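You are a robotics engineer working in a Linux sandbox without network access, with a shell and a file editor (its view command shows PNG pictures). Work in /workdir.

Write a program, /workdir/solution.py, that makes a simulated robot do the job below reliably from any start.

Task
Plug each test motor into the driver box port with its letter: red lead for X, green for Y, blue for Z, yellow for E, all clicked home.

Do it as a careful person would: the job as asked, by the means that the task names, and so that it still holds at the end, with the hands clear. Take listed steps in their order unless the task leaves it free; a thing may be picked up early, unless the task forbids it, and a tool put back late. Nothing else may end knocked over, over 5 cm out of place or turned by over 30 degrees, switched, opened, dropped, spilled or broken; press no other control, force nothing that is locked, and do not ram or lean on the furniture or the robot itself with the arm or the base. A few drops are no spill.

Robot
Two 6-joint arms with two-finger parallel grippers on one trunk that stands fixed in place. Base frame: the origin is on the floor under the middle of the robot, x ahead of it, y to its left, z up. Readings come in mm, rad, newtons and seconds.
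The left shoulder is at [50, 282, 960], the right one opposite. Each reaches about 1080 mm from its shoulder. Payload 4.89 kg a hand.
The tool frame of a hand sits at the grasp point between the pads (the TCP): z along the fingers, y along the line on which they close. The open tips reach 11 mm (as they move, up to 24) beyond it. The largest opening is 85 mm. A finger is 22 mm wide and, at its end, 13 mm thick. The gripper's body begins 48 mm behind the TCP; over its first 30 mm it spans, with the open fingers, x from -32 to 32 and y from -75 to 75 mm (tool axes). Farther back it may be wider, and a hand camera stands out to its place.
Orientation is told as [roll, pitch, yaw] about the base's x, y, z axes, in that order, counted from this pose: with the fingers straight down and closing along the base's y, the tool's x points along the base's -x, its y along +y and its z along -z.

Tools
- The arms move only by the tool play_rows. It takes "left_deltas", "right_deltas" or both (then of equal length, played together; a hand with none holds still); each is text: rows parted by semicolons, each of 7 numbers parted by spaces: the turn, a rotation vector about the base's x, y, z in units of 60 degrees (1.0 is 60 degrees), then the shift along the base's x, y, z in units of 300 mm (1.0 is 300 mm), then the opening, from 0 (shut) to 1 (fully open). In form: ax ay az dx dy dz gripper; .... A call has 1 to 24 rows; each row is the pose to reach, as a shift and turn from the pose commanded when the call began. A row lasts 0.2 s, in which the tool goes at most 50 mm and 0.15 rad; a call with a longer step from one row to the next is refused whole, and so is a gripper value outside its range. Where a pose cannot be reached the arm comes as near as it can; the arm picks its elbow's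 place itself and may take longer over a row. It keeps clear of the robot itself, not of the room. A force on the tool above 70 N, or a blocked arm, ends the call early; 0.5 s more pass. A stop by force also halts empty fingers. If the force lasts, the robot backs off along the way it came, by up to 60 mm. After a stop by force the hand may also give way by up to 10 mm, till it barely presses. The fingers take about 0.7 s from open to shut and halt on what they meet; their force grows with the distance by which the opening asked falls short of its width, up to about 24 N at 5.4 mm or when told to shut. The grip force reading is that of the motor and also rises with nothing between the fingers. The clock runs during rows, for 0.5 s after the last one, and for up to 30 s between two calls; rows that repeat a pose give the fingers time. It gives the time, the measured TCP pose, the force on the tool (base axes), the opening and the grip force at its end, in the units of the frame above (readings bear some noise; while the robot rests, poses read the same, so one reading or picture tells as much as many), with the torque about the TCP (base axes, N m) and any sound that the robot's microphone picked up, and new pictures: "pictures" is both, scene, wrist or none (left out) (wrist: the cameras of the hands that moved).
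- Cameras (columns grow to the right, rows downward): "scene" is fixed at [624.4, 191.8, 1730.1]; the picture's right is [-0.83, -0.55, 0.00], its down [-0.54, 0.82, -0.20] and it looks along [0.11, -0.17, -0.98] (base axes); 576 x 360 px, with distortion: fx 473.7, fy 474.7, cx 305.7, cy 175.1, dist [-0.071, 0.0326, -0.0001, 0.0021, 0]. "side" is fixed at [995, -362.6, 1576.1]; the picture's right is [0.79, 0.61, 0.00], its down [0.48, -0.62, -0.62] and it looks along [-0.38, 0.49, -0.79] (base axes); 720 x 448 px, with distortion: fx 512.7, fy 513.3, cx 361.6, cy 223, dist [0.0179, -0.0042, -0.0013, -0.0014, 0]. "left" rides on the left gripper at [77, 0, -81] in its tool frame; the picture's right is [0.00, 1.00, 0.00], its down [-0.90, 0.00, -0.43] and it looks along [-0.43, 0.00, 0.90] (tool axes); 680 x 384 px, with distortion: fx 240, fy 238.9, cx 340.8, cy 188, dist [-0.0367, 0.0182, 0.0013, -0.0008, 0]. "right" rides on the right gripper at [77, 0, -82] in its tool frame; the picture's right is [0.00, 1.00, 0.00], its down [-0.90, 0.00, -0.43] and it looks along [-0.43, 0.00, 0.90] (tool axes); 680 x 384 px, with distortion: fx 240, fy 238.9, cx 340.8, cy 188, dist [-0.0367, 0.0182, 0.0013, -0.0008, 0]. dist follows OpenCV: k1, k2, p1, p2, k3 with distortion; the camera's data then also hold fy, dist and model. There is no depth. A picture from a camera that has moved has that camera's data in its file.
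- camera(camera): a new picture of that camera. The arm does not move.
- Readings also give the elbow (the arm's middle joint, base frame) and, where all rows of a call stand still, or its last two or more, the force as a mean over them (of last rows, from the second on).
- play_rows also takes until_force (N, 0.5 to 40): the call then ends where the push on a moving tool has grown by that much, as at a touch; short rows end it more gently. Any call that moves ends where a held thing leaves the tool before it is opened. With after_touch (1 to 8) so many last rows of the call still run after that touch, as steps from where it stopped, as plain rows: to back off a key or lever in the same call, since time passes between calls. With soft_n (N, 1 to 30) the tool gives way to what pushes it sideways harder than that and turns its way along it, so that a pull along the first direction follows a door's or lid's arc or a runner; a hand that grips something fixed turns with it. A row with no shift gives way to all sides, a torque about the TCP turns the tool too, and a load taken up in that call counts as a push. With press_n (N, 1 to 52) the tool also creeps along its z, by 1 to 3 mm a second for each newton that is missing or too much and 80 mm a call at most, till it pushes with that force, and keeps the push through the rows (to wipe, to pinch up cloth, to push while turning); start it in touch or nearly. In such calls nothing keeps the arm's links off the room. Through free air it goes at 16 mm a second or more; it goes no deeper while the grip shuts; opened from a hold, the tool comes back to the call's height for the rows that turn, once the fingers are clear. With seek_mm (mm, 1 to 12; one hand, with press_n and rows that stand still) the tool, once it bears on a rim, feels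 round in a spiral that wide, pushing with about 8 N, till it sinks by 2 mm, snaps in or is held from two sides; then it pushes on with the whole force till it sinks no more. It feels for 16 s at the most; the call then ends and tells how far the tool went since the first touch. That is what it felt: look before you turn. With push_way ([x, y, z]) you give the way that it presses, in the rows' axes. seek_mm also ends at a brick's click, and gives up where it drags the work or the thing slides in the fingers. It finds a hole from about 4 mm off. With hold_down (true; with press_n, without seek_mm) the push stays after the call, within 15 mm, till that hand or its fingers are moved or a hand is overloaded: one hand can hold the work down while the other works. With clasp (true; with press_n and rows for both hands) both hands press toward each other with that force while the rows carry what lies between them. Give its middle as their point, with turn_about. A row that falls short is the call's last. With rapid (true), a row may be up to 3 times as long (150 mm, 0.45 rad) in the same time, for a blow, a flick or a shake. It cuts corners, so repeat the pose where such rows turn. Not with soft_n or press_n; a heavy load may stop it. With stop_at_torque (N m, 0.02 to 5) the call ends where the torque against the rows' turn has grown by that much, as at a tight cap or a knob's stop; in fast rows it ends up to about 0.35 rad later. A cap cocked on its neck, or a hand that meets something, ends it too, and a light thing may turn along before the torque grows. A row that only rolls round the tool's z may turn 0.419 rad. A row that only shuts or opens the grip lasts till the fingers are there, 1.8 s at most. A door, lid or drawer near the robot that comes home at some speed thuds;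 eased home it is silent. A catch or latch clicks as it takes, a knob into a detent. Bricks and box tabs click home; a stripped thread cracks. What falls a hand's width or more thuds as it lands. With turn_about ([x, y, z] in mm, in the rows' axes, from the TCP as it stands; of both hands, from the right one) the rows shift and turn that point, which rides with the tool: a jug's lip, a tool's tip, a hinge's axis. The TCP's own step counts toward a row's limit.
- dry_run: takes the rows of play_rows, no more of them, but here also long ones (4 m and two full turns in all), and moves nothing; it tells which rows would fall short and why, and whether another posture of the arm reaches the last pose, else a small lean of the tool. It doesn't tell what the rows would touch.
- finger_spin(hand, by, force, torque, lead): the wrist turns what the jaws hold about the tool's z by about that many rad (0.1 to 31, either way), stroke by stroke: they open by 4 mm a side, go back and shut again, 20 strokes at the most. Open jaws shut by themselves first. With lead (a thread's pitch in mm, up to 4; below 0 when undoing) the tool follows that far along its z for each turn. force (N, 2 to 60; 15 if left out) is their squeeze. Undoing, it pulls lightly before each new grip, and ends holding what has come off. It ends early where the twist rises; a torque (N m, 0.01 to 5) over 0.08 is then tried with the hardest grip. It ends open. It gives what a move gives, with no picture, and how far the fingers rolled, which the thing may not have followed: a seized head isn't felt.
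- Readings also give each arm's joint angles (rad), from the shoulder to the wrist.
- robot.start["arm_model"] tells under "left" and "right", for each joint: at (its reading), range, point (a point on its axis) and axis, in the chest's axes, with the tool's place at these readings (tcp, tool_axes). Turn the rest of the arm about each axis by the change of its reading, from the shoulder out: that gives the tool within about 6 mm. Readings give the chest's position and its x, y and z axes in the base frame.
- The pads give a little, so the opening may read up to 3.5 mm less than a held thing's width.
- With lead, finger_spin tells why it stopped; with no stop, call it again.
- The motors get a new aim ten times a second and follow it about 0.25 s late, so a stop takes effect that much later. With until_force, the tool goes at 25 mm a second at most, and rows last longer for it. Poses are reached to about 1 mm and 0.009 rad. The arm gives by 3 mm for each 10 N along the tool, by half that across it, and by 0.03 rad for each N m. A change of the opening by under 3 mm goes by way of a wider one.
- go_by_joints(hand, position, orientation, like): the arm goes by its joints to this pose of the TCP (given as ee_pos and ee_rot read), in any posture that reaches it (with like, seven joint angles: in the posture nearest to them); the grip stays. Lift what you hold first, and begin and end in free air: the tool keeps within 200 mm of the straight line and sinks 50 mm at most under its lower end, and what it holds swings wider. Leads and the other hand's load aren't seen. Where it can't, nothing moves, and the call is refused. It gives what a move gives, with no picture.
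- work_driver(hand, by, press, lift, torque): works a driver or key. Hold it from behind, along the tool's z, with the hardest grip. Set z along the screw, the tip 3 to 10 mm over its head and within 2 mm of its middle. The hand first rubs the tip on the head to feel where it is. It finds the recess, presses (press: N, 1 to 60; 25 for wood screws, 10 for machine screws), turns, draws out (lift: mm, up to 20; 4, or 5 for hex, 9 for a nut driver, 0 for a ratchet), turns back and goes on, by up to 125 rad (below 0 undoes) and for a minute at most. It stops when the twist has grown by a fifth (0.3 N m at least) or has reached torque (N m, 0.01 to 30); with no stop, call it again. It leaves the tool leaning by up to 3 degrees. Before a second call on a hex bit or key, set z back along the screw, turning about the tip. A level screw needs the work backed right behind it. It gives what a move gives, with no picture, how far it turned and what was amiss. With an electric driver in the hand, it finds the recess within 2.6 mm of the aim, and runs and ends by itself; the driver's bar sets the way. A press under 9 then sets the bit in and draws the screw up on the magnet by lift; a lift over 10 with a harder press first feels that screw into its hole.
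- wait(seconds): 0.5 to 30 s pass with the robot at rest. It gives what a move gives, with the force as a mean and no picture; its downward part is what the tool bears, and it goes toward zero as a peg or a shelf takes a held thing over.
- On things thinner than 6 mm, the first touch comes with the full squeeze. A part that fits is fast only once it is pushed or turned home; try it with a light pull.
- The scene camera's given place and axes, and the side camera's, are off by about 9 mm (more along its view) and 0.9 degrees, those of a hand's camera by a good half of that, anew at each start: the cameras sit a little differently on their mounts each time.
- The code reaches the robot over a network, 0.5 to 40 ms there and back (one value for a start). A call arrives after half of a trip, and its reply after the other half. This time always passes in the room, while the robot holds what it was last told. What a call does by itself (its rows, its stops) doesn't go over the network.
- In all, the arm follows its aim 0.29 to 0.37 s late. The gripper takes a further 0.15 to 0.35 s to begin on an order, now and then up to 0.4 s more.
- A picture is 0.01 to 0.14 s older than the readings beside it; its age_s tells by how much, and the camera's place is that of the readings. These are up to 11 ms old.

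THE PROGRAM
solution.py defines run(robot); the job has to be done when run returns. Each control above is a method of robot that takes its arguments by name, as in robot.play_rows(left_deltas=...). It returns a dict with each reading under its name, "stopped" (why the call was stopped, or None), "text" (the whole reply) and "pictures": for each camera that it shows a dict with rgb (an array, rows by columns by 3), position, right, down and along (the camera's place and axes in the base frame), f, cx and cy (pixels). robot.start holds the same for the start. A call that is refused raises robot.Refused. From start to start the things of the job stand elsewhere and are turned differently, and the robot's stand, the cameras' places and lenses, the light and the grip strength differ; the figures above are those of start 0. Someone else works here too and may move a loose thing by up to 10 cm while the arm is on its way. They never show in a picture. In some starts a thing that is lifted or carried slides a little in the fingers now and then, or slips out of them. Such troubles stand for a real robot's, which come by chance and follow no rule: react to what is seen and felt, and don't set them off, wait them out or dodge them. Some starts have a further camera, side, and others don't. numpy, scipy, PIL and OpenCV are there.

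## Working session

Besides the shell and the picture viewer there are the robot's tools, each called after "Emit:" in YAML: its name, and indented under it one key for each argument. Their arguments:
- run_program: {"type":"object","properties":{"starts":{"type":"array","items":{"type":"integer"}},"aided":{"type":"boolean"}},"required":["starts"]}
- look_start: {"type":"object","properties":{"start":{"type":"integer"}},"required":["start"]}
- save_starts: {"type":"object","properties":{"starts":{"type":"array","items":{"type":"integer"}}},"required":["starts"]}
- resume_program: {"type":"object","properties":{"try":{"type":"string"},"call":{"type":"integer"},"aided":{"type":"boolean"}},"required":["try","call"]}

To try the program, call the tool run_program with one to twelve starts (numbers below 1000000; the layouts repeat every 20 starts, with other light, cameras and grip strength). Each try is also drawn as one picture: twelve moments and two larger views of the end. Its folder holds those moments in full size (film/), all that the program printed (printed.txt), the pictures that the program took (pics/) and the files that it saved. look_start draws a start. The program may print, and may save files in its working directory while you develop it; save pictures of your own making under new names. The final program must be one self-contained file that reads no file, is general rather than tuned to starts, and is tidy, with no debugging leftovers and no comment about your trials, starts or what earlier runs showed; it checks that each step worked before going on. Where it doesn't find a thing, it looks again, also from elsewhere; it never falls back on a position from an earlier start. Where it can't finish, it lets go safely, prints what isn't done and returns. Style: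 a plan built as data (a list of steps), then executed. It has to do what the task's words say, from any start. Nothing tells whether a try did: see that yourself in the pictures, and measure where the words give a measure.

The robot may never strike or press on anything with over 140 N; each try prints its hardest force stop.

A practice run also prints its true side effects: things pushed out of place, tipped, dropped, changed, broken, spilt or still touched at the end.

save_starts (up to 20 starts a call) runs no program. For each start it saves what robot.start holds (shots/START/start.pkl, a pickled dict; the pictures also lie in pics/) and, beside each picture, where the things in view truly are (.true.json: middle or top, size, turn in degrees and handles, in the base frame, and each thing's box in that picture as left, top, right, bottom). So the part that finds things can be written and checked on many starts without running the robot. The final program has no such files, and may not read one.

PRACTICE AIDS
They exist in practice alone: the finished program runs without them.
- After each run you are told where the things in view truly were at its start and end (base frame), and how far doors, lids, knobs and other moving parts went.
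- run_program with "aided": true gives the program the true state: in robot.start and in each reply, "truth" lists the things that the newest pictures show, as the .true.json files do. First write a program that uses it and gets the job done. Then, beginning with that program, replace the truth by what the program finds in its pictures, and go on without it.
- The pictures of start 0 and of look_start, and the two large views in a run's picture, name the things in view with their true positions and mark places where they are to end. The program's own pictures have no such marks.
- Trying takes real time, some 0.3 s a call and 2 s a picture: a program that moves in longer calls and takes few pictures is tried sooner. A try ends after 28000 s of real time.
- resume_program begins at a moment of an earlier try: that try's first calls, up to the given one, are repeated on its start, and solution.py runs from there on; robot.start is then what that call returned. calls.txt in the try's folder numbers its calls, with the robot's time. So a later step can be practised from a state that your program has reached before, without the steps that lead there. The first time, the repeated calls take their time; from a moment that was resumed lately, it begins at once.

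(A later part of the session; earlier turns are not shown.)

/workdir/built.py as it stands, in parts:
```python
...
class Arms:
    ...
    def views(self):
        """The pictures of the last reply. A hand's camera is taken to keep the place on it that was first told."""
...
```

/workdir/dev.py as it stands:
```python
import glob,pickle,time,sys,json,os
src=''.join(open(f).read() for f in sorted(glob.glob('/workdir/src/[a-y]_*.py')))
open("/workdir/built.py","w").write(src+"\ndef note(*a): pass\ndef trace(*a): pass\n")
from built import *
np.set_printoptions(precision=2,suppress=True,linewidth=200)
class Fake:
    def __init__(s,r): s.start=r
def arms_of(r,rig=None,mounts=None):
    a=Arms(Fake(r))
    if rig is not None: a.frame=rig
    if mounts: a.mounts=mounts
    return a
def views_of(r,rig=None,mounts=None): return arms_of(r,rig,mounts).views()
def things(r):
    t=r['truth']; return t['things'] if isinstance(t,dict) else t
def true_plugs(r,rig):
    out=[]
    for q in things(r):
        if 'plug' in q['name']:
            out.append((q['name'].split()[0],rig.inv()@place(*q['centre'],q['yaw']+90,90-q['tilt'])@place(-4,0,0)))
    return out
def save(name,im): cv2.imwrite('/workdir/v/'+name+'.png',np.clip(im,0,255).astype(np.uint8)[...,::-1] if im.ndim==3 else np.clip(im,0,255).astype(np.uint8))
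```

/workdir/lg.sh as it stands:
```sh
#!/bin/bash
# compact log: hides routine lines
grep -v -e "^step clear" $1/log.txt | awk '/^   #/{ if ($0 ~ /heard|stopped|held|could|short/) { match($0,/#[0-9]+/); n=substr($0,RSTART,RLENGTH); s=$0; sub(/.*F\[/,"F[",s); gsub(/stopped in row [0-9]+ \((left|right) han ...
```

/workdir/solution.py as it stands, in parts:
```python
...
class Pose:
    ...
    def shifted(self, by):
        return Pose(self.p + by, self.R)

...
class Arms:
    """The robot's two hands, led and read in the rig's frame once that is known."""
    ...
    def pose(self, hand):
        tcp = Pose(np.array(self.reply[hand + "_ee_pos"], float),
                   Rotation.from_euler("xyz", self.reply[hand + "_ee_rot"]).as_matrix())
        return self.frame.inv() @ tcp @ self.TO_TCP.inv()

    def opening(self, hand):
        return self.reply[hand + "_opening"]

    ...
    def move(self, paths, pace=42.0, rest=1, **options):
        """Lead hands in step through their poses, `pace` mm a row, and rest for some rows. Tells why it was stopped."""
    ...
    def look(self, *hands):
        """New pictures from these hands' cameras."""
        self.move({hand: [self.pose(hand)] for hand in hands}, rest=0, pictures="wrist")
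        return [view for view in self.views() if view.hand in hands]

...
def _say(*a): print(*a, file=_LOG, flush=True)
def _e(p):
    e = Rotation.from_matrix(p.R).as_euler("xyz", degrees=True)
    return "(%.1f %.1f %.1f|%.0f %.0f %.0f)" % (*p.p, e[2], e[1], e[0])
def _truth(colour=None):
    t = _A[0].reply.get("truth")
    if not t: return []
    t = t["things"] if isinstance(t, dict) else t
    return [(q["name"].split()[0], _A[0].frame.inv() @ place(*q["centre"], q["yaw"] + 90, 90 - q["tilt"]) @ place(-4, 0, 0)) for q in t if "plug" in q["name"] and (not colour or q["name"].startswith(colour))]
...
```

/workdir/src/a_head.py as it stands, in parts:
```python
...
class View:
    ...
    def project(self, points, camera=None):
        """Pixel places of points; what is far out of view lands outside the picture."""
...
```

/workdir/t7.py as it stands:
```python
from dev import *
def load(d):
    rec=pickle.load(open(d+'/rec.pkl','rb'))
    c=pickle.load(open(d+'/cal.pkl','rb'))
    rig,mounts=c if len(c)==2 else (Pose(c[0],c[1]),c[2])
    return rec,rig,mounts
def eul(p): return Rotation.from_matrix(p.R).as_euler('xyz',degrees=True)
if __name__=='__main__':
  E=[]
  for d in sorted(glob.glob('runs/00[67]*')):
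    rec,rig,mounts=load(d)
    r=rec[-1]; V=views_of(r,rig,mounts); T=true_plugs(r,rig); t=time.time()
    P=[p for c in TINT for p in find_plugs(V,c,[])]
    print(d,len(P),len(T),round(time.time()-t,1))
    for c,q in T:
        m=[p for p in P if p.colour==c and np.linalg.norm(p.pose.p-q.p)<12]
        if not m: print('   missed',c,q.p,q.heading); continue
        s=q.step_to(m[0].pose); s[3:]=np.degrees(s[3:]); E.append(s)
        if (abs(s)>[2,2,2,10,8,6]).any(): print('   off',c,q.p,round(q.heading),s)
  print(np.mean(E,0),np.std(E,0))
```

```bash
cd /workdir && for s in 91 99; do echo "=== $s"; ./lg.sh runs/010_start$s | grep -v -e "in hand" -e "^ aim" -e "^ pushed" -e "^ closer" | head -60; done
```

```text
=== 91
survey  r(-7 -126 5|-83) r(-109 230 5|105) g(-163 191 6|82) g(-168 -182 5|-86) b(-147 -107 6|-95) b(-187 258 6|96) y(-50 253 5|101) y(-50 -116 6|-88) ['g<b', 'r<y', 'y<r']
step park blue None
 sides ('right', '(-146.5 -105.6 5.3|-95 -20 0)', 27.0, 0.05, None)
to [-214.  -118.6    6. ]
   #14 F[-0.2 -0.   0.1] o15.9 {'until_force': 2} TOUCH 
survey  r(-7 -126 5|-82) r(-110 229 5|105) g(-164 191 6|82) g(-168 -182 5|-89) b(-188 252 7|86) b(-214 -120 7|-93) y(-50 252 6|102) y(-50 -115 6|-88) ['r<y', 'y<r']
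step park red None
 sides ('left', '(-109.8 226.8 5.3|104 -20 0)', 27.0, 0.2, None)
to [-214.  100.    6.]
   #24 F[-0.1 -0.2  0.6] o15.8 {'until_force': 2} TOUCH 
survey  r(-10 -143 5|-70) g(-163 191 6|82) g(-168 -182 5|-89) b(-188 252 7|93) b(-213 -120 7|-92) y(-50 252 6|101) y(-50 -116 6|-87) []
  MISMATCH red (-256.0 111.5 -12.8|154 33 0)
step park yellow None
 sides ('left', '(-50.4 250.0 7.9|100 -20 -8)', 27.0, 1.28, None)
to [-214.  115.    6.]
   #38 F[-0.4  1.1  0.4] o16.5 {'until_force': 2} TOUCH 
survey  r(-34 -126 6|-32) g(-164 191 6|82) g(-168 -182 6|-86) b(-188 252 7|86) b(-214 -120 7|-92) y(-57 -165 6|-101) y(-223 130 7|137) ['b<y', 'g<y']
  MISMATCH red (-260.7 52.4 -110.1|112 81 0)
 sides ('right', '(-56.1 -162.7 3.8|-102 -12 0)', 27.0, 1.33, None)
to [-214.  -247.5    6. ]
   #50 F[-0.8 -0.1 -0.8] o16.1   ['heard: thud, thud']
survey  g(-163 191 6|83) g(-168 -180 5|-87) b(-187 252 6|86) b(-214 -121 6|-92) y(-217 124 6|86) y(-216 -247 6|-87) []
  MISMATCH red (-136.3 79.2 -734.0|99 0 0)
  MISMATCH red (-335.3 -43.3 -734.0|148 0 0)
step free red port X
step free red motor X
step plug red port X
step plug red motor X
step free green port Y
step free green motor Y
step plug green port Y
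 sides ('right', '(-168.0 -177.9 5.3|-85 -20 -0)', 27.0, 0.65, None)
   #66 F[ 0.8  1.2 -1.8] o15.8 {'until_force': 6} TOUCH 
 touched (-5.5 0.2 0.5|-0 -0 0)
   #67 F[-8.  -0.1  0.8] o15.8 {'press_n': 16, 'seek_mm': 5} it sank and bears again, or is held from two sides; the commanded pose is now t ['the right tool went since the firs
   #68 F[-0.9 -0.1 -0.5] o15.8 {'until_force': np.float64(8.03025344925084)} TOUCH 
survey pY g(-159 212 5|56) b(-187 252 6|87) b(-213 -120 7|-92) y(-217 124 6|85) y(-216 -247 6|-87) ['b<g']
  MISMATCH red (-136.3 79.2 -734.0|99 0 0)
  MISMATCH red (-335.3 -43.3 -734.0|148 0 0)
step plug green motor Y
 sides ('left', '(-160.5 210.2 5.3|56 -20 0)', 27.0, 0.81, None)
   #84 F[ 2.9  0.5 -1.3] o16.0 {'until_force': 6} TOUCH 
 touched (-5.7 0.1 0.7|-0 0 0)
   #85 F[-7.5  0.1  2.8] o16.0 {'press_n': 16, 'seek_mm': 5} it sank and bears again, or is held from two sides; the commanded pose is now th ['the left tool went since the firs
   #86 F[1.3 0.8 0.8] o16.0 {'until_force': np.float64(8.509809775353322)} TOUCH 
survey pYmY b(-187 250 7|86) b(-214 -122 6|-91) y(-217 124 7|86) y(-216 -248 5|-87) []
  MISMATCH red (-136.3 79.2 -734.0|99 0 0)
  MISMATCH red (-335.3 -43.3 -734.0|148 0 0)
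step free blue port Z
step free blue motor Z
step plug blue port Z
 sides ('left', '(-187.2 248.0 5.3|87 -20 -0)', 27.0, 0.04, None)
   #102 F[-0.5 -0.1  1.7] o16.0 {'until_force': 6} TOUCH 
 touched (-7.5 0.7 0.3|0 -0 -0)
   #103 F[-7.5  0.3  2.1] o16.0 {'press_n': 16, 'seek_mm': 5} it sank and bears again, or is held from two sides; the commanded pose is now th ['the left tool went since the firs
   #104 F[-0.2  0.2  1.1] o16.0 {'until_force': np.float64(8.519477615787693)} TOUCH 
survey pYpZmY b(-209 -171 7|-59) y(-217 124 7|87) y(-216 -248 6|-86) ['y<b']
  MISMATCH red (-136.3 79.2 -734.0|99 0 0)
  MISMATCH red (-335.3 -43.3 -734.0|148 0 0)
step plug blue motor Z
=== 99
survey  r(-29 273 5|83) r(-109 -86 6|-113) g(-167 -281 6|-85) g(-185 91 6|92) b(-74 209 6|82) b(-85 -157 7|-101) y(-9 -275 7|-84) y(-46 94 6|94) ['b<r', 'r<y']
step park yellow None
 sides ('left', '(-46.1 91.9 7.3|91 -12 0)', 22.0, 2.47, None)
   #10 F[-0.8  1.9  0.7] o21.6 {'until_force': 4.0} TOUCH 
survey  r(-29 273 5|84) r(-109 -86 6|-113) g(-167 -281 6|-85) g(-185 91 7|95) b(-74 209 7|82) b(-85 -156 7|-100) y(-9 -276 7|-83) y(-47 94 7|94) ['b<r', 'r<y']
 ends ('right', '(-12.0 -275.8 9.3|6 0 0)', 32.0, 1.7, None)
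to [ -78.9 -275.5    6. ]
survey  r(-29 272 6|84) r(-110 -86 7|-112) g(-167 -280 7|-85) g(-185 91 7|94) b(-74 209 7|82) b(-85 -156 7|-101) y(-78 -277 7|-94) y(-47 93 6|90) ['b<r', 'r<y']
 sides ('right', '(-78.2 -274.9 5.3|-93 -20 0)', 27.0, 0.14, None)
to [-214. -218.    6.]
survey  r(-29 273 5|85) r(-111 -87 6|-108) g(-167 -282 6|-85) g(-185 91 6|96) b(-74 209 6|82) b(-85 -158 6|-100) y(-46 93 5|79) y(-216 -223 6|-99) ['b<r', 'b<y', 'g<y', 'r<y', 'y<r']
 cable ('left', '(-146.4 -76.3 0.5|43 0 0)', 18.0, 8.55, '(-135.9 -286.1 5.5|93 0 0)')
   #38 F[ 0.1 -0.3  0.6] o18.1 {'until_force': 2.0} TOUCH 
   #41 F[-0.  -0.5 -0.2] o2.9 {'until_force': 5}  ['left hand out of reach, approached as far as the arm can: row 8 (row 8: the arm would meet the other arm; short by 4.0 mm and
   #42 F[-0.2  0.1 -1. ] o2.9 {'until_force': 2}  ['left hand out of reach, approached as far as the arm can: row 2 (row 2: the arm would meet the other arm; short by 5.0 mm and
   #44 F[ 0.3 -0.2  0.2] o15.7   ['left hand out of reach, approached as far as the arm can: row 1 (row 1: the arm would meet the other arm; short by 10.0 mm and 0.0 rad)']
   #45 F[-0.1  0.3  0.7] o22.1 {'pictures': 'wrist'}  ['right hand out of reach, approached as far as the arm can: row 1 (row 1: the arm would meet the other arm; short by 14.0 
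survey  r(-29 274 5|85) r(-125 -85 7|-112) g(-167 -281 9|-87) g(-186 91 7|96) b(-73 210 6|83) b(-85 -161 7|-91) y(-63 -50 10|41) ['b<r']
  MISMATCH green (-167.2 -281.2 5.2|-87 0 0)
  MISMATCH yellow (-256.8 -189.3 -153.8|142 88 0)
step park red None
 sides ('left', '(-29.4 271.2 7.9|83 -20 -8)', 27.0, 1.68, None)
to [-214.  280.    6.]
survey  r(-215 283 5|90) r(-131 -77 6|-70) g(-167 -281 6|-90) b(-73 210 6|82) b(-85 -161 6|-91) y(-64 -50 9|40) []
  MISMATCH green (-184.6 90.8 5.2|93 0 0)
  MISMATCH yellow (-257.8 -188.3 -153.8|142 88 0)
 sides ('right', '(-131.1 -76.0 5.3|-70 -20 0)', 27.0, 0.05, None)
to [-214.  -95.    6.]
   #66 F[-0.1 -0.2  1.3] o16.2 {'until_force': 2} TOUCH 
survey  r(-215 -95 6|-89) r(-216 278 5|90) g(-167 -281 6|-84) g(-185 91 6|95) b(-74 210 6|83) b(-85 -162 6|-91) y(-64 -50 10|39) []
  MISMATCH yellow (-257.8 -188.3 -153.8|142 88 0)
step park blue None
 sides ('left', '(-74.5 207.1 5.3|81 -20 0)', 27.0, 0.11, None)
to [-178.  175.    6.]
survey  r(-215 -95 7|-89) r(-215 278 6|91) g(-167 -281 6|-90) b(-80 -172 6|-79) b(-179 178 7|86) y(-64 -51 10|34) []
  MISMATCH green (-184.6 90.8 5.2|93 0 0)
  MISMATCH yellow (-257.8 -188.3 -155.8|141 88 -0)
 sides ('right', '(-80.5 -169.0 5.3|-78 -20 -0)', 27.0, 0.1, None)
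to [-202.  -199.8    6. ]
   #89 F[ 0.1 -0.4  1.6] o0.0  the held thing left the tool; the commanded pose is now the measured one 
survey  r(-215 -95 6|-89) r(-215 279 5|90) g(-167 -281 6|-90) b(-78 -171 6|-67) b(-180 181 6|90) y(-76 -55 9|36) []
  MISMATCH green (-184.6 90.8 5.2|93 0 0)
  MISMATCH yellow (-71.5 -57.3 7.2|95 0 0)
  MISMATCH yellow (-255.7 -182.4 -168.8|129 86 0)
 sides ('right', '(-78.9 -167.9 5.3|-65 -20 0)', 27.0, 0.09, None)
to [-202.  -196.6    6. ]
   #100 F[-0.1  0.7  0. ] o16.2   ['heard: thud, thud, thud']
survey  r(-215 -95 7|-88) r(-215 278 5|91) g(-166 -281 7|-85) g(-185 90 6|93) b(-181 175 6|88) b(-201 -198 6|-96) []
  MISMATCH yellow (-396.1 -65.8 -734.8|-56 0 0)
  MISMATCH yellow (-133.2 -40.6 -734.8|-115 0 0)
step free yellow port E
step free yellow motor E
step plug yellow port E
step plug yellow motor E
step free blue port Z
step free blue motor Z
step plug blue port Z
 sides ('left', '(-181.3 172.4 5.3|88 -20 -0)', 27.0, 0.03, None)
   #117 F[-0.4 -0.2 -0.4] o15.7 {'until_force': 6} TOUCH 
 touched (-8.1 -0.4 0.2|0 0 0)
```

```bash
cd /workdir && for s in 96; do echo "=== $s"; ./lg.sh runs/010_start$s | grep -v -e "in hand" -e "^ aim" -e "^ pushed" -e "^ closer" | head -80; done; cat top.py
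```

```text
=== 96
survey  r(-10 -63 7|-81) r(-133 285 5|109) g(-70 -292 6|-100) g(-211 1 7|161) b(-14 94 7|70) b(-124 -260 7|-102) y(-24 167 6|82) y(-156 -177 6|-109) ['b<r', 'g<b', 'r<y', 'y<g']
step park yellow None
 sides ('right', '(-156.0 -174.4 5.3|-109 -20 0)', 27.0, 0.29, None)
to [-167.  -172.3    6. ]
survey  r(-9 -64 6|-80) r(-133 285 4|109) g(-69 -292 6|-99) g(-213 6 7|157) b(-13 94 6|70) b(-123 -260 6|-102) y(-23 157 5|70) y(-166 -180 6|-96) ['b<r', 'g<b', 'r<y', 'y<g']
 ends ('left', '(-23.7 157.2 9.3|-20 0 0)', 32.0, 0.68, None)
to [-107.9  117.1    6. ]
survey  r(-9 -64 6|-80) r(-133 285 3|109) g(-69 -293 5|-100) g(-218 8 6|146) b(-13 94 5|70) b(-123 -260 6|-101) y(-107 119 5|81) y(-186 -244 6|-104) ['b<r', 'g<b', 'y<g']
 sides ('left', '(-107.5 116.9 5.3|80 -20 0)', 27.0, 0.07, None)
to [-178.   133.7    6. ]
survey  r(-10 -63 6|-80) r(-133 285 4|109) g(-70 -292 7|-98) g(-230 15 7|142) b(-14 94 6|70) b(-124 -259 7|-101) y(-178 135 6|96) y(-183 -234 7|-107) ['b<r', 'g<b', 'y<g']
step park red None
 sides ('left', '(-132.9 281.3 5.3|108 -20 0)', 27.0, 0.06, None)
to [-214.  280.    6.]
survey  r(-30 -33 6|-51) r(-214 283 5|106) g(-69 -292 6|-99) g(-230 15 7|142) b(-13 94 6|70) b(-124 -260 6|-101) y(-182 -234 6|-107) y(-178 135 6|96) ['b<r', 'g<b', 'y<g']
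 sides ('left', '(-31.1 -32.2 6.7|-49 -28 0)', 27.0, 2.12, None)
to [-190.   -94.6    6. ]
survey  r(-190 -94 7|-85) r(-216 278 5|100) g(-69 -292 6|-99) g(-230 15 7|141) b(-13 95 6|70) b(-124 -259 7|-101) y(-178 135 6|96) y(-183 -234 6|-107) ['g<b', 'g<r', 'y<g']
step park blue None
 sides ('right', '(-123.6 -257.2 5.3|-101 -20 0)', 27.0, 0.16, None)
to [-214.  -156.3    6. ]
   #64 F[ 0.1 -0.6  0.9] o16.1 {'until_force': 2} TOUCH 
survey  r(-216 278 4|92) r(-189 -95 6|-87) g(-69 -292 6|-99) g(-230 15 7|141) b(-15 145 7|49) b(-214 -159 7|-95) y(-178 135 6|96) y(-182 -234 6|-107) ['g<b', 'g<r', 'y<b', 'y<g']
 cable ('left', '(-64.6 95.7 0.5|41 0 0)', 18.0, 1.27, '(-117.7 50.1 5.5|41 0 0)')
   #71 F[-0.6 -0.2  0.3] o17.9 {'until_force': 2.0} TOUCH 
survey  r(-190 -95 7|-86) r(-216 279 4|92) g(-70 -292 6|-99) g(-230 15 7|141) b(-73 99 10|48) y(-178 135 6|96) y(-183 -234 6|-107) ['g<r']
  MISMATCH blue (-67.7 98.3 9.4|128 5 0)
  MISMATCH blue (-266.0 -14.9 -169.0|114 85 -0)
step park green None
 sides ('right', '(-69.2 -289.6 5.3|-98 -20 0)', 27.0, 0.19, None)
to [-214.  -172.8    6. ]
survey  r(-189 -94 6|-87) r(-216 278 4|92) g(-216 -198 6|-137) g(-237 15 7|171) b(-77 97 9|39) y(-178 135 6|96) y(-183 -234 6|-106) ['g<r', 'y<g']
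  MISMATCH blue (-72.1 96.0 8.2|121 3 0)
  MISMATCH blue (-264.0 -17.9 -175.0|123 85 0)
 cable ('left', '(-94.0 -34.7 0.5|-78 0 0)', 18.0, 3.76, '(-130.2 -190.5 5.5|-103 0 0)')
   #97 F[-0.6  0.1  0.3] o18.0 {'until_force': 2.0} TOUCH 
   #101 F[-0.7 -0.6 -0.4] o3.0 {'until_force': 2}  ['heard: thud, thud']
   #104 F[0.1 0.4 0.3] o22.1 {'pictures': 'wrist'}  ['heard: thud, thud, thud']
survey  y(-178 135 6|96) y(-182 -234 6|-108) []
  MISMATCH red (-313.0 181.4 -734.0|-92 0 0)
  MISMATCH red (-125.9 461.1 -734.0|19 0 0)
  MISMATCH green (-383.6 -144.6 -734.0|31 0 0)
  MISMATCH green (-169.8 151.2 -734.0|-109 0 0)
  MISMATCH blue (-279.5 60.7 -732.0|-54 0 0)
  MISMATCH blue (-47.7 137.4 -732.0|-150 0 0)
step free red port X
step free red motor X
step plug red port X
step plug red motor X
step free green port Y
step free green motor Y
step plug green port Y
step plug green motor Y
step free blue port Z
step free blue motor Z
step plug blue port Z
step plug blue motor Z
step free yellow port E
step free yellow motor E
step plug yellow port E
 sides ('right', '(-182.0 -231.6 5.3|-106 -20 0)', 27.0, 0.41, None)
   #117 F[-0.4  0.1  0.8] o16.0 {'until_force': 6} TOUCH 
 touched (-6.9 0.2 1.2|-0 0 -0)
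   #118 F[-7.7  0.3  2.4] o16.0 {'press_n': 16, 'seek_mm': 5} it sank and bears again, or is held from two sides; the commanded pose is now t ['the right tool went since the firs
   #119 F[-0.9 -0.8 -1.3] o16.0 {'until_force': np.float64(8.340049637473312)} TOUCH 
survey pE y(-184 156 5|60) []
  MISMATCH red (-313.0 181.4 -734.0|-92 0 0)
  MISMATCH red (-125.9 461.1 -734.0|19 0 0)
  MISMATCH green (-383.6 -144.6 -734.0|31 0 0)
  MISMATCH green (-169.8 151.2 -734.0|-109 0 0)
  MISMATCH blue (-279.5 60.7 -732.0|-54 0 0)
  MISMATCH blue (-47.7 137.4 -732.0|-150 0 0)
step plug yellow motor E
 sides ('left', '(-184.4 154.0 5.3|60 -20 0)', 27.0, 0.03, None)
   #134 F[-0.1 -0.1 -1.1] o16.0 {'until_force': 6} TOUCH 
 touched (-9.2 -0.1 0.6|-0 -0 -0)
   #135 F[-6.9  0.2  1.3] o16.0 {'press_n': 16, 'seek_mm': 5} it sank and bears again, or is held from two sides; the commanded pose is now th ['the left tool went since the firs
   #136 F[-1.  -0.1 -1.3] o16.0 {'until_force': np.float64(9.080027766623877)} TOUCH 
survey pEmE []
  MISMATCH red (-313.0 181.4 -734.0|-92 0 0)
from t7 import *
def top(V,scale=0.9,z=3):
    g=plane_grid([-100,0,z],-EY,-EX,740,290,scale)
    ims=[sample(v.rgb,v.project(g)) for v in V]; ok=[sample(v.open,v.project(g)) for v in V]
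    w=[o*(0.02+(g[...,1]*SIDE[v.hand]>0)) for o,v in zip(ok,V)]
    return sum(i*k[...,None] for i,k in zip(ims,w))/(sum(w)[...,None]+1e-6)
def surveys(d):
    rec,rig,m=load(d); eyes={}
    out=[]
    for r in rec:
        a=arms_of(r,rig,m); a.eyes=eyes; V=a.views()
        if len(V)==2 and min(v.pose.p[2] for v in V)>160 and abs(V[0].pose.R[2,1])>0.1: out.append((r['n'] if 'n' in r else 0,V,r))
    return out
def label(im,t):
    im=np.ascontiguousarray(np.clip(im,0,255).astype(np.uint8)); cv2.putText(im,t,(3,14),0,0.5,(255,255,255),1); return im
def sheet2(name,ims,n):
    ims=ims+[np.zeros_like(ims[0])]*(-len(ims)%n)
    save(name,np.vstack([np.hstack(ims[i:i+n]) for i in range(0,len(ims),n)]))
if __name__=='__main__':
    if sys.argv[1]=='first':
        sheet2('a',[label(top(surveys(d)[0][1]),d[-8:]) for d in sys.argv[2:]],2)
    else:
        S=surveys(sys.argv[1]); 
        lo,hi=(int(sys.argv[2]),int(sys.argv[3])) if len(sys.argv)>2 else (0,9999)
        sheet2('a',[label(top(V,0.72),str(n)) for n,V,r in S[1:] if lo<=n<=hi][:18],3)
```

```bash
cd /workdir && ./lg.sh runs/010_start87 | grep -v -e "in hand" -e "^ aim" -e "^ pushed" -e "^ closer" -e "touched" -e "until_force': np" -e "seek_mm" -e "until_force': 6" -e "step free" | cut -c1-200 | head -90; python top.py runs/010_start87 0 120
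```

```text
survey  r(-16 317 5|80) r(-70 -51 7|-89) g(-62 -287 7|-83) g(-118 80 7|96) b(-109 -110 7|-83) b(-156 259 6|100) y(13 -289 10|-77) y(-74 62 7|100) ['r<y']
step park blue None
 sides ('right', '(-109.6 -109.5 7.3|-82 -12 0)', 27.0, 1.07, None)
to [-214. -113.    6.]
survey  r(-16 317 6|80) r(-70 -51 7|-88) g(-62 -287 7|-83) g(-118 80 7|96) b(-158 256 6|84) b(-213 -112 7|-90) y(13 -288 11|-78) y(-73 62 7|100) ['r<y']
step park green None
 sides ('right', '(-62.9 -286.4 5.3|-82 -20 0)', 27.0, 0.17, None)
to [-190.  -232.2    6. ]
survey  r(-16 317 6|79) r(-70 -51 7|-88) g(-112 115 7|96) g(-193 -237 7|-100) b(-158 256 6|83) b(-213 -112 7|-90) y(13 -288 11|-77) y(-74 62 7|101) ['r<y']
 sides ('left', '(-112.4 113.9 5.3|95 -20 0)', 27.0, 0.2, None)
to [-167.   140.1    6. ]
   #35 F[0.  0.5 1. ] o15.9 {'until_force': 2} TOUCH 
survey  r(-16 316 6|79) r(-70 -51 7|-88) g(-168 140 7|88) g(-193 -230 7|-99) b(-159 256 7|79) b(-213 -112 8|-91) y(13 -288 11|-78) y(-74 62 7|101) ['r<y']
step park yellow None
 sides ('right', '(13.5 -286.5 8.7|-79 -12 -0)', 27.0, 1.41, None)
   #44 F[-0.3 -0.7  0.7] o26.7 {'until_force': 4.0} TOUCH 
to [-167.  -155.1    6. ]
   #46 F[ 0.2 -0.6 -0.7] o0.0  the held thing left the tool; the commanded pose is now the measured one 
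survey  r(-16 317 6|80) r(-70 -51 7|-89) g(-168 140 7|87) g(-193 -231 7|-99) b(-158 255 8|78) b(-213 -112 8|-91) y(4 -289 12|-95) y(-73 62 7|100) ['r<y']
  MISMATCH yellow (5.2 -290.9 9.2|-99 -17 -0)
 sides ('right', '(5.4 -287.4 10.1|-99 -12 0)', 27.0, 0.78, None)
to [-167.  -155.1    6. ]
   #55 F[ 0.4  0.1 -0.2] o0.0  the held thing left the tool; the commanded pose is now the measured one 
survey  r(-15 317 5|79) r(-70 -52 7|-88) g(-168 140 6|89) g(-193 -231 7|-98) b(-158 256 7|80) b(-213 -112 8|-91) y(3 -289 12|-95) y(-73 62 7|100) ['r<y']
 sides ('right', '(4.7 -287.9 9.8|-100 -12 0)', 27.0, 0.77, None)
to [-167.  -155.1    6. ]
   #64 F[ 0.5 -0.4 -0.6] o0.2  the held thing left the tool; the commanded pose is now the measured one 
survey  r(-15 318 5|80) r(-70 -51 7|-89) g(-168 140 6|89) g(-193 -231 7|-99) b(-158 256 7|81) b(-213 -112 7|-91) y(-0 -288 12|-100) y(-73 62 7|100) ['r<y']
 sides ('right', '(1.6 -287.0 9.8|-107 -12 0)', 27.0, 0.8, None)
survey  r(-16 317 6|80) r(-70 -51 7|-88) g(-168 140 7|88) g(-193 -231 6|-99) b(-159 256 7|79) b(-213 -112 7|-91) y(1 -288 12|-98) y(-73 62 7|100) ['r<y']
 sides ('left', '(-72.9 60.2 7.3|99 -12 0)', 27.0, 1.17, None)
to [-214.  220.    6.]
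   #83 F[ 0.1  0.2 -0.3] o0.0  the held thing left the tool; the commanded pose is now the measured one 
survey  r(-16 317 6|80) r(-70 -52 6|-86) g(-168 140 6|88) g(-193 -232 6|-99) b(-159 256 7|80) b(-213 -112 7|-91) y(2 -289 11|-98) y(-152 -14 7|170) []
 sides ('right', '(-150.8 -13.7 5.3|171 -20 0)', 27.0, 1.74, None)
to [-214.  220.    6.]
   #93 F[-0.5 -0.4 -0.8] o0.1  the held thing left the tool; the commanded pose is now the measured one 
survey  r(-16 316 6|79) g(-168 140 7|88) g(-192 -231 6|-93) b(-159 256 7|80) b(-213 -112 8|-91) y(1 -288 12|-99) y(-136 44 7|126) []
  MISMATCH red (-70.1 -52.5 6.4|-89 0 0)
step park yellow None
 sides ('left', '(-135.4 42.5 5.3|125 -20 0)', 27.0, 0.61, None)
to [-214.  220.    6.]
   #104 F[-0.1 -1.1 -1. ] o0.0  the held thing left the tool; the commanded pose is now the measured one ['heard: thud']
survey  r(-16 316 6|80) r(-70 -52 7|-87) g(-168 140 7|84) g(-193 -231 6|-99) b(-159 255 8|80) b(-213 -112 7|-91) y(1 -288 13|-98) y(-101 56 8|120) ['r<y']
 sides ('left', '(-99.7 55.1 5.3|119 -20 0)', 27.0, 0.52, None)
to [-214.  220.    6.]
   #113 F[ 0.3 -0.2 -0.6] o0.0  the held thing left the tool; the commanded pose is now the measured one 
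survey  r(-16 316 6|79) r(-72 -53 7|-86) g(-168 140 7|84) g(-193 -231 6|-99) b(-158 256 7|76) b(-213 -112 7|-91) y(1 -288 12|-100) y(-145 -187 6|-97) []
 sides ('left', '(-144.8 -184.7 5.3|-96 -20 0)', 27.0, 0.16, None)
to [-214.  220.    6.]
   #123 F[ 6.4 -8.1 -2.3] o16.5  the force on the tool passed its limit at 78 N (the readings are from after the ['stops so far: 1, the hardest at 78 N']
survey  r(-16 316 5|80) r(-65 -53 7|-89) g(-168 140 6|84) g(-192 -231 6|-93) b(-159 256 7|79) b(-213 -112 7|-91) y(1 -288 12|-99) y(-75 42 12|157) ['r<y']
  MISMATCH yellow (-81.2 42.7 12.7|29 20 0)
survey  r(-16 315 6|81) r(-65 -53 7|-89) g(-168 140 7|85) g(-193 -232 6|-99) b(-159 256 7|79) b(-213 -112 7|-91) y(1 -288 12|-99) y(-75 42 13|158) ['r<y']
  MISMATCH yellow (-81.2 42.7 12.7|29 20 0)
survey  r(-16 316 6|80) r(-65 -53 6|-89) g(-168 141 6|85) g(-193 -232 6|-99) b(-158 256 6|79) b(-213 -112 7|-91) y(2 -289 12|-99) y(-75 42 12|157) ['r<y']
  MISMATCH yellow (-81.2 42.7 12.7|29 20 0)
 sides ('right', '(-74.3 41.8 12.6|140 -12 -8)', 27.0, 4.33, None)
tip over [-100.2   41.1   17.1]
   #139 F[-0.7 -0.6  1.4] o12.5 {'until_force': 2} TOUCH ['stops so far: 1, the hardest at 78 N']
survey  r(-16 315 7|80) r(-65 -53 7|-89) g(-168 140 7|85) g(-193 -231 7|-99) b(-159 255 7|79) b(-213 -112 8|-91) y(1 -288 13|-99) y(-111 43 9|83) []
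step plug red port X
 sides ('left', '(-16.8 312.9 5.3|79 -20 0)', 27.0, 0.39, None)
survey pX r(-51 -87 7|-48) g(-168 140 7|84) g(-192 -232 6|-93) b(-159 256 7|79) b(-213 -112 7|-91) y(1 -289 12|-98) y(-148 29 9|98) []
step plug red motor X
 sides ('right', '(-51.7 -86.5 5.3|-48 -20 0)', 27.0, 0.19, None)
survey pXmX g(-168 141 6|83) g(-193 -231 6|-99) b(-158 256 7|81) b(-213 -112 7|-90) y(1 -288 12|-98) y(-163 21 8|104) []
 ends ('right', '(1.0 -288.8 15.3|-4 -14 0)', 32.0, 2.47, None)
   #180 F[-0.5 -0.1  1.4] o32.0 {'until_force': 5.0} TOUCH ['stops so far: 1, the hardest at 78 N']
survey pXmX g(-168 140 7|86) g(-193 -231 6|-99) b(-158 255 7|80) b(-213 -112 7|-91) y(4 -289 12|-93) y(-163 21 9|104) []
step plug yellow motor E
survey pXmX g(-168 141 6|86) g(-193 -231 6|-99) b(-159 256 7|79) b(-213 -112 7|-91) y(4 -289 12|-93) y(-163 22 9|104) []
survey pXmX g(-168 140 7|83) g(-193 -231 7|-99) b(-158 255 7|81) b(-213 -112 8|-91) y(4 -289 13|-92) y(-163 21 9|104) []
  MISMATCH yellow (5.1 -290.9 9.2|-98 -17 -0)
survey pXmX g(-168 141 6|83) g(-193 -232 6|-99) b(-158 256 6|81) b(-213 -112 7|-91) y(4 -290 11|-93) y(-163 21 8|103) []
survey pXmX g(-168 141 7|83) g(-193 -232 6|-99) b(-159 256 7|80) b(-213 -112 7|-91) y(4 -290 11|-93) y(-163 21 8|103) []
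survey pXmX g(-168 141 6|82) g(-193 -231 6|-98) b(-159 256 6|80) b(-213 -112 7|-91) y(4 -289 12|-94) y(-163 21 8|103) []
survey pXmX g(-168 141 6|86) g(-192 -232 6|-93) b(-159 256 7|80) b(-213 -112 7|-91) y(4 -290 12|-93) y(-163 21 9|103) []
survey pXmX g(-168 141 6|81) g(-193 -231 6|-98) b(-158 256 6|80) b(-213 -112 7|-91) y(4 -290 11|-94) y(-163 21 8|103) []
step plug yellow port E
 sides ('right', '(5.1 -288.6 9.2|-97 -12 0)', 27.0, 0.86, None)
   #212 F[ 0.5 -0.5  0. ] o0.1  the held thing left the tool; the commanded pose is now the measured one ['heard: thud', 'stops so far: 1, the hardest at 78 N']
survey pXmX g(-168 140 6|82) g(-193 -232 6|-98) b(-159 256 7|81) b(-213 -112 7|-91) y(0 -288 12|-101) y(-163 21 8|104) []
 sides ('right', '(1.6 -287.8 9.4|-108 -12 0)', 27.0, 0.9, None)
survey pXmX g(-168 140 7|86) g(-193 -231 7|-98) b(-159 255 7|80) b(-213 -112 8|-91) y(1 -289 12|-100) y(-163 21 9|103) []
 ends ('right', '(0.2 -289.0 15.3|-7 -14 0)', 32.0, 2.61, None)
survey pXmX g(-168 140 7|82) g(-193 -231 7|-99) b(-158 256 7|79) b(-213 -112 8|-91) y(2 -289 12|-98) y(-163 22 9|104) []
 cable ('right', '(-31.4 -200.8 0.5|-59 0 0)', 18.0, 6.8, '(-83.5 -115.4 5.5|-59 0 0)')
   #239 F[-1.  -0.1  0.5] o18.1 {'until_force': 2.0} TOUCH ['stops so far: 1, the hardest at 78 N']
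   #242 F[ 1.3 -0.9 -0.1] o2.1 {'until_force': 5} TOUCH ['stops so far: 1, the hardest at 78 N']
```

View /workdir/v/a.png

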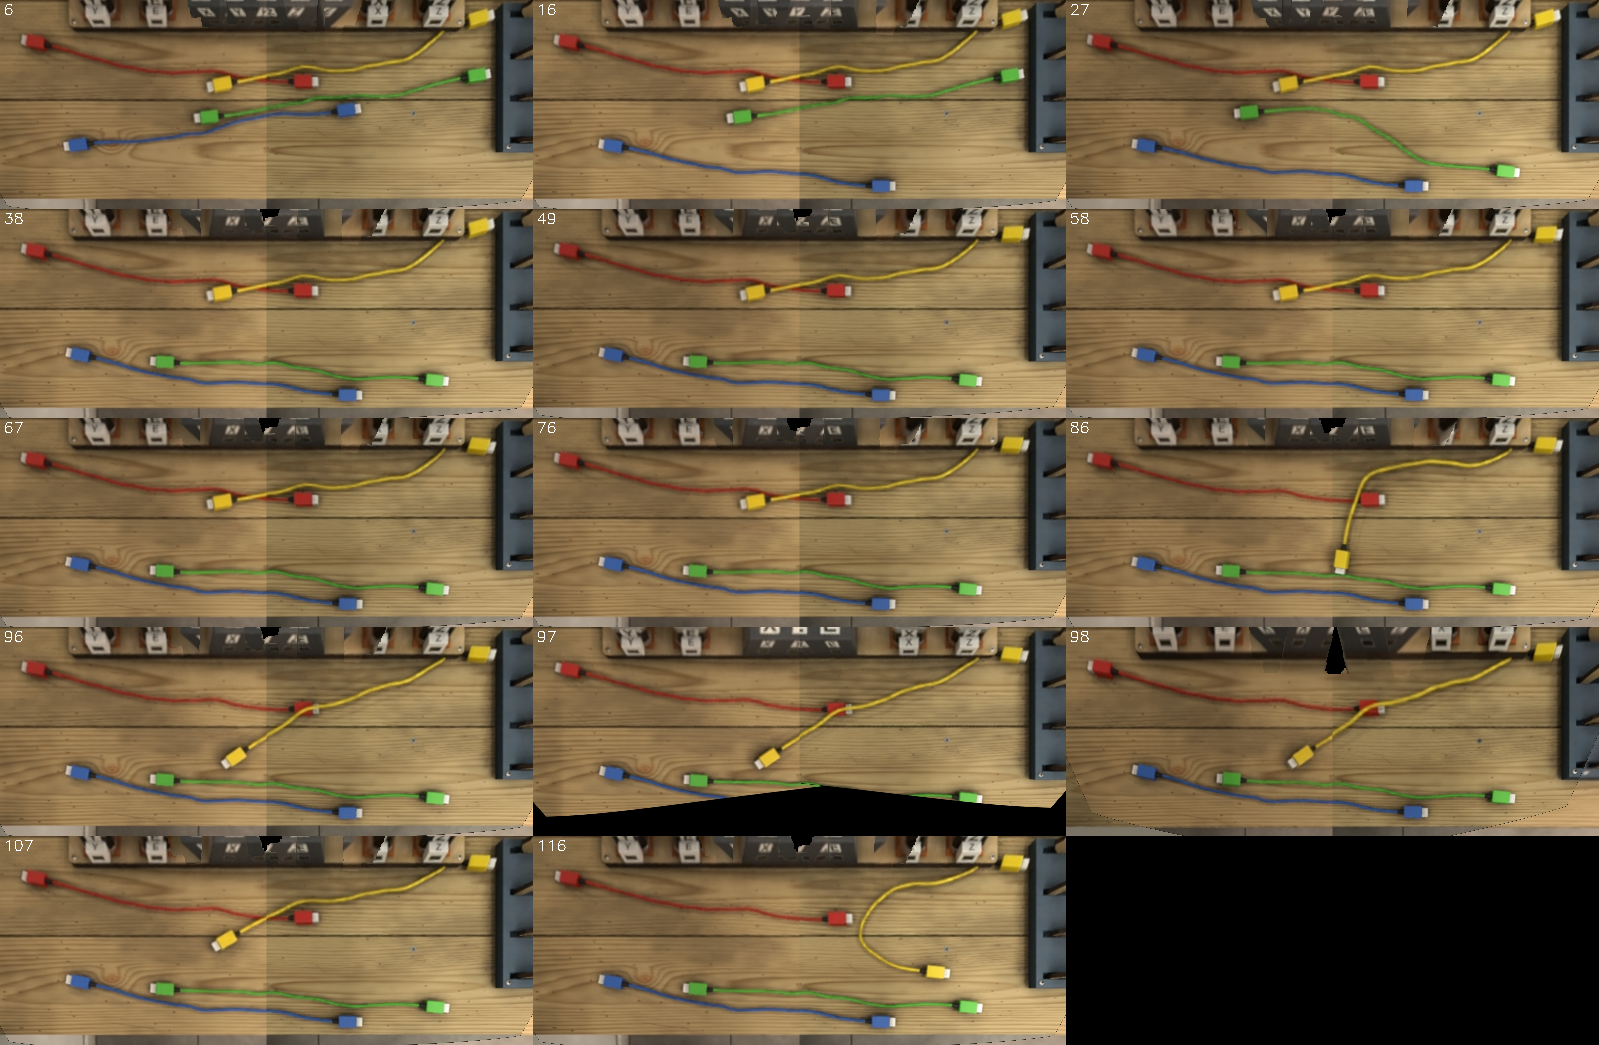

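```bash
cd /workdir && grep -n -E "^   #(4[2-7]|5[3-6]|6[3-5]|7[1-4]|123|21[0-3]) " runs/010_start87/log.txt | cut -c1-220; cat t7.py | head -40; cat viz.py
```

```text
60:   #42 106.9 r(14.4 -285.7 31.2|-80 -12 0) off [0.6 0.5 0.4] F[0.1 0.6 0.7] o26.7   
61:   #43 108.0 r(13.2 -285.8 30.2|-80 -12 0) off [-0.6  0.4 -0.7] F[ 0.4 -0.5 -0.5] o26.7   
62:   #44 110.8 r(13.4 -286.5 9.9|-79 -12 0) off [-0.1  0.   1.2] F[-0.3 -0.7  0.7] o26.7 {'until_force': 4.0} stopped in row 10 (right hand): the force on the tool changed by as much as was asked; the commanded pose now
63:   #45 112.2 r(13.5 -286.7 9.9|-79 -12 0) off [ 0.1 -0.2  0. ] F[ 0.2 -0.8  0. ] o16.0   
65:   #46 113.7 r(-27.6 -283.2 20.4|-79 -12 1) off [ 139.5 -129.4    1.4] F[ 0.2 -0.6 -0.7] o0.0  stopped in row 5 (right hand): the held thing left the tool; the commanded pose is now the measured one 
66:   #47 115.5 r(-28.4 -282.4 21.8|-79 -12 1) off [-0.8  0.8  1.4] F[-0.1 -0.   0.1] o22.1   
76:   #53 130.8 r(5.4 -287.1 9.9|-99 -12 0) off [-0.   0.3 -0.2] F[ 0.5  0.1 -0.8] o26.6 {'until_force': 4.0}  
77:   #54 132.2 r(5.6 -287.1 10.2|-99 -12 -0) off [ 0.2 -0.1  0.3] F[0.4 0.3 0.5] o16.0   
79:   #55 133.7 r(-26.2 -283.5 26.2|-98 -12 0) off [ 140.9 -130.2    8.3] F[ 0.4  0.1 -0.2] o0.0  stopped in row 5 (right hand): the held thing left the tool; the commanded pose is now the measured one 
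80:   #56 135.5 r(-26.4 -283.2 25.8|-98 -12 0) off [-0.2  0.3 -0.4] F[-0.1  0.2  0.1] o22.0   
90:   #63 152.9 r(5.5 -287.5 9.1|-100 -12 -0) off [-0.2  0.1  0.2] F[-0.6  0.2  0.5] o15.8   
92:   #64 154.5 r(-22.5 -281.5 33.4|-100 -12 1) off [ 144.  -128.6   16.3] F[ 0.5 -0.4 -0.6] o0.2  stopped in row 6 (right hand): the held thing left the tool; the commanded pose is now the measured one 
93:   #65 156.3 r(-23.2 -281.3 33.9|-100 -12 1) off [-0.7  0.2  0.5] F[ 0.2 -0.1  0.1] o21.8   
102:   #71 170.6 r(1.0 -286.4 31.4|-107 -12 0) off [-0.5  0.2 -0. ] F[-1.1 -0.1  0.1] o26.9   
103:   #72 173.2 r(1.2 -286.5 11.1|-107 -12 -0) off [-0.4  0.5  1.3] F[ 0.2  0.1 -0.7] o26.9 {'until_force': 4.0}  
104:   #73 174.8 r(1.3 -286.7 13.9|-108 -12 -0) off [ 0.1 -0.2  2.8] F[-1.1 -0.1  4.2] o0.0   
105:   #74 177.1 r(1.5 -286.5 13.5|-107 -12 -0) off [ 0.2  0.1 -0.4] F[-0.1  0.2  0.6] o26.9   
176:   #123 298.6 l(-173.0 -8.5 77.2|0 -24 -4) off [  41.5 -227.6   58.9] F[ 6.4 -8.1 -2.3] o16.5  stopped in row 17 (left hand): the force on the tool passed its limit at 78 N (the readings are from after the ['stops so
319:   #210 538.2 r(5.3 -289.3 9.1|-97 -12 0) off [ 0.2 -0.   0.2] F[0.3 0.1 0.2] o16.0   ['stops so far: 1, the hardest at 78 N']
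320:   #211 539.0 r(5.3 -289.3 9.1|-97 -12 0) off [0. 0. 0.] F[ 0.6 -0.1  0.3] o16.0 {'pictures': 'wrist'}  ['stops so far: 1, the hardest at 78 N']
322:   #212 540.7 r(-27.7 -281.5 35.2|-97 -12 0) off [   0.3 -224.6   12.1] F[ 0.5 -0.5  0. ] o0.1  stopped in row 6 (right hand): the held thing left the tool; the commanded pose is now the measured one ['heard: thud', 
323:   #213 542.5 r(-28.0 -281.3 36.8|-97 -12 1) off [-0.3  0.2  1.6] F[ 0.1 -0.  -0. ] o23.0   ['stops so far: 1, the hardest at 78 N']
from dev import *
def load(d):
    rec=pickle.load(open(d+'/rec.pkl','rb'))
    c=pickle.load(open(d+'/cal.pkl','rb'))
    rig,mounts=c if len(c)==2 else (Pose(c[0],c[1]),c[2])
    return rec,rig,mounts
def eul(p): return Rotation.from_matrix(p.R).as_euler('xyz',degrees=True)
if __name__=='__main__':
  E=[]
  for d in sorted(glob.glob('runs/00[67]*')):
    rec,rig,mounts=load(d)
    r=rec[-1]; V=views_of(r,rig,mounts); T=true_plugs(r,rig); t=time.time()
    P=[p for c in TINT for p in find_plugs(V,c,[])]
    print(d,len(P),len(T),round(time.time()-t,1))
    for c,q in T:
        m=[p for p in P if p.colour==c and np.linalg.norm(p.pose.p-q.p)<12]
        if not m: print('   missed',c,q.p,q.heading); continue
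        s=q.step_to(m[0].pose); s[3:]=np.degrees(s[3:]); E.append(s)
        if (abs(s)>[2,2,2,10,8,6]).any(): print('   off',c,q.p,round(q.heading),s)
  print(np.mean(E,0),np.std(E,0))
from dev import *
def crop(v,pose,colour=None,size=50,zoom=5,held=False,true=None):
    c=v.project(pose.p); o=np.round(c-size/2).astype(int)
    im=cv2.warpAffine(v.rgb,np.array([[zoom,0,-o[0]*zoom+zoom/2-.5],[0,zoom,-o[1]*zoom+zoom/2-.5]],float),(size*zoom,size*zoom),flags=cv2.INTER_CUBIC)
    im=np.clip(im,0,255).astype(np.uint8).copy()
    f=lambda uv:tuple(np.round((uv-o)*zoom+zoom/2-.5).astype(int))
    for P,col in((pose,(255,255,255)),(true,(0,255,255))):
        if P is None: continue
        C=v.project(P(corners(-BODY,BODY)))
        for i in range(8):
            for b in(1,2,4):
                if not i&b: cv2.line(im,f(C[i]),f(C[i|b]),col,1)
        cv2.circle(im,f(v.project(P([20,0,0]))),3,col,1)
    if colour:
        pts,found,out=find_edges(v,colour,pose,1.0)
        for p in found+out*ROUNDING*v.focus[0]/np.linalg.norm(pose.p-v.camera.p): cv2.circle(im,f(p),2,(255,0,255),-1)
    return im
def sheet(name,ims,n=6):
    ims=ims+[np.zeros_like(ims[0])]*(-len(ims)%n)
    save(name,np.vstack([np.hstack(ims[i:i+n]) for i in range(0,len(ims),n)]))
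```

```bash
cd /workdir && cat dev.py && cat > t19.py <<'E'
from t7 import *
rec,rig,m=load('runs/010_start87')
ims=[]
for r in rec:
    if r['n'] in (41,52,211,178,179):
        a=arms_of(r,rig,m)
        for v in a.views():
            if v.hand=='right':
                c=v.project(np.array([0,-265,5.]));print(r['n'],c,v.camera.p)
                o=np.round(c-[80,45]).astype(int); z=5
                ims.append(cv2.warpAffine(v.rgb,np.array([[z,0,-o[0]*z],[0,z,-o[1]*z]],float),(160*z,90*z),flags=cv2.INTER_CUBIC))
print([r['n'] for r in rec][:40])
ims+=[np.zeros_like(ims[0])]*(len(ims)%2)
save('a',np.vstack([np.hstack(ims[i:i+2]) for i in range(0,len(ims),2)]))
E
python t19.py
```

```text
import glob,pickle,time,sys,json,os
src=''.join(open(f).read() for f in sorted(glob.glob('/workdir/src/[a-y]_*.py')))
open("/workdir/built.py","w").write(src+"\ndef note(*a): pass\ndef trace(*a): pass\n")
from built import *
np.set_printoptions(precision=2,suppress=True,linewidth=200)
class Fake:
    def __init__(s,r): s.start=r
def arms_of(r,rig=None,mounts=None):
    a=Arms(Fake(r))
    if rig is not None: a.frame=rig
    if mounts: a.mounts=mounts
    return a
def views_of(r,rig=None,mounts=None): return arms_of(r,rig,mounts).views()
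def things(r):
    t=r['truth']; return t['things'] if isinstance(t,dict) else t
def true_plugs(r,rig):
    out=[]
    for q in things(r):
        if 'plug' in q['name']:
            out.append((q['name'].split()[0],rig.inv()@place(*q['centre'],q['yaw']+90,90-q['tilt'])@place(-4,0,0)))
    return out
def save(name,im): cv2.imwrite('/workdir/v/'+name+'.png',np.clip(im,0,255).astype(np.uint8)[...,::-1] if im.ndim==3 else np.clip(im,0,255).astype(np.uint8))
178 [365.69 160.63] [ -95.55 -269.12  150.  ]
211 [315.33 185.42] [  20.34 -197.61   97.28]
[1, 2, 3, 4, 5, 6, 8, 16, 18, 27, 29, 38, 40, 49, 51, 58, 60, 67, 69, 76, 78, 86, 89, 96, 97, 98, 100, 107, 109, 116, 118, 126, 128, 129, 131, 132, 134, 142, 144, 148]
```

View /workdir/v/a.png

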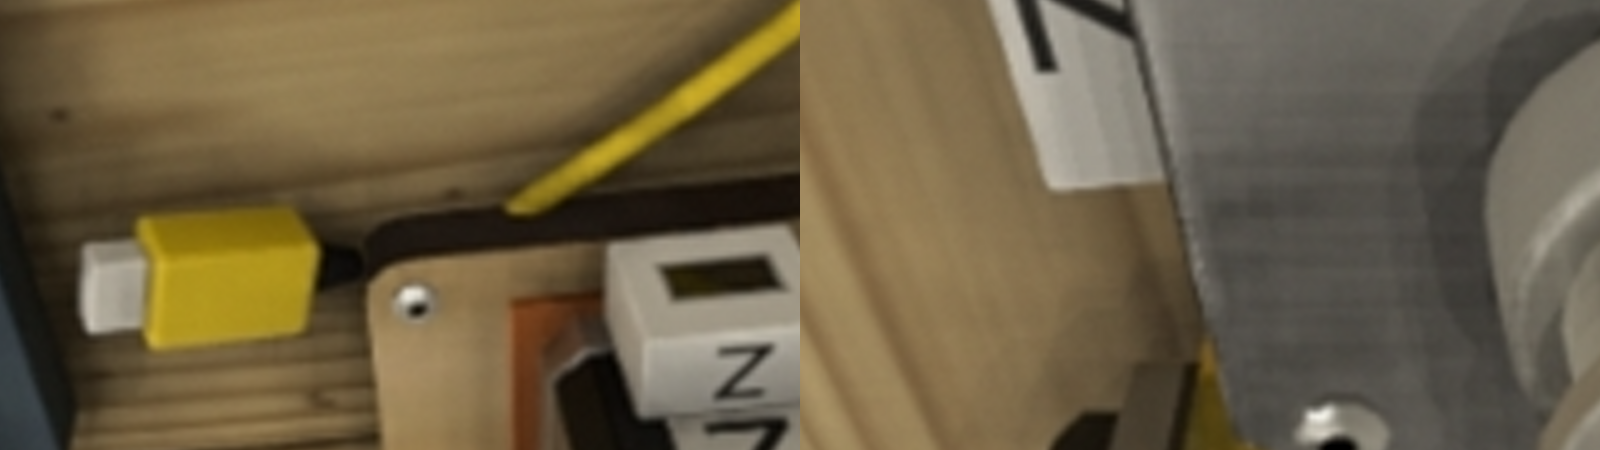

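```bash
cd /workdir && head -5 runs/010_start87/calls.txt | cut -c1-200; sed -n 43,47p runs/010_start87/calls.txt | cut -c1-200; cat > mkexp.py <<'E'
import sys,glob,pickle,numpy as np
d,body=sys.argv[1],open(sys.argv[2]).read()
c=pickle.load(open(d+'/cal.pkl','rb'))
rec=pickle.load(open(d+'/rec.pkl','rb'))
st=pickle.load(open('shots/0/start.pkl','rb'))
src=''.join(open(f).read() for f in sorted(glob.glob('src/[a-z]_*.py')))
src+=f'''
def _setup(robot):
    robot.start.setdefault("arm_model", {st["arm_model"]!r})
    a=Arms(robot); a.frame=Pose(np.array({c[0].tolist()}),np.array({c[1].tolist()})); a.mounts={{k:np.array(v) for k,v in { {k:v.tolist() for k,v in c[2].items()} }.items()}}
    _A[0]=a
    return a
'''+body+'''
def run(robot):
    try: exp(_setup(robot))
    finally:
        pickle.dump(_REC, open("rec.pkl", "wb")); pickle.dump((_A[0].frame.p, _A[0].frame.R, _A[0].mounts), open("cal.pkl", "wb"))
'''
open('solution.py','w').write(src)
E
cat > e1.py <<'E'
def exp(a):
    h='right'; a.grip[h]=0
    p=a.pose(h)
    for k in range(1,16):
        a.move({h:[p.shifted([-2*k,0,-min(k,3)])]},rest=2)
        _say('   true',[ _e(t[1]) for t in _truth('yellow')], a.reply[h+'_ft_torque'])
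        if k%3==0: a.look(h); _say('   true',[ _e(t[1]) for t in _truth('yellow')])
        if a.opening(h)<10: break
E
python mkexp.py runs/010_start87 e1.py; python -c "import ast;ast.parse(open('solution.py').read())"
```

```text
1 5.1 s play_rows
2 10.9 s play_rows
3 13.2 s play_rows
4 16.3 s play_rows
5 18.4 s play_rows
43 108.0 s play_rows
44 110.8 s play_rows
45 112.2 s play_rows
46 113.7 s play_rows
47 115.5 s play_rows
```

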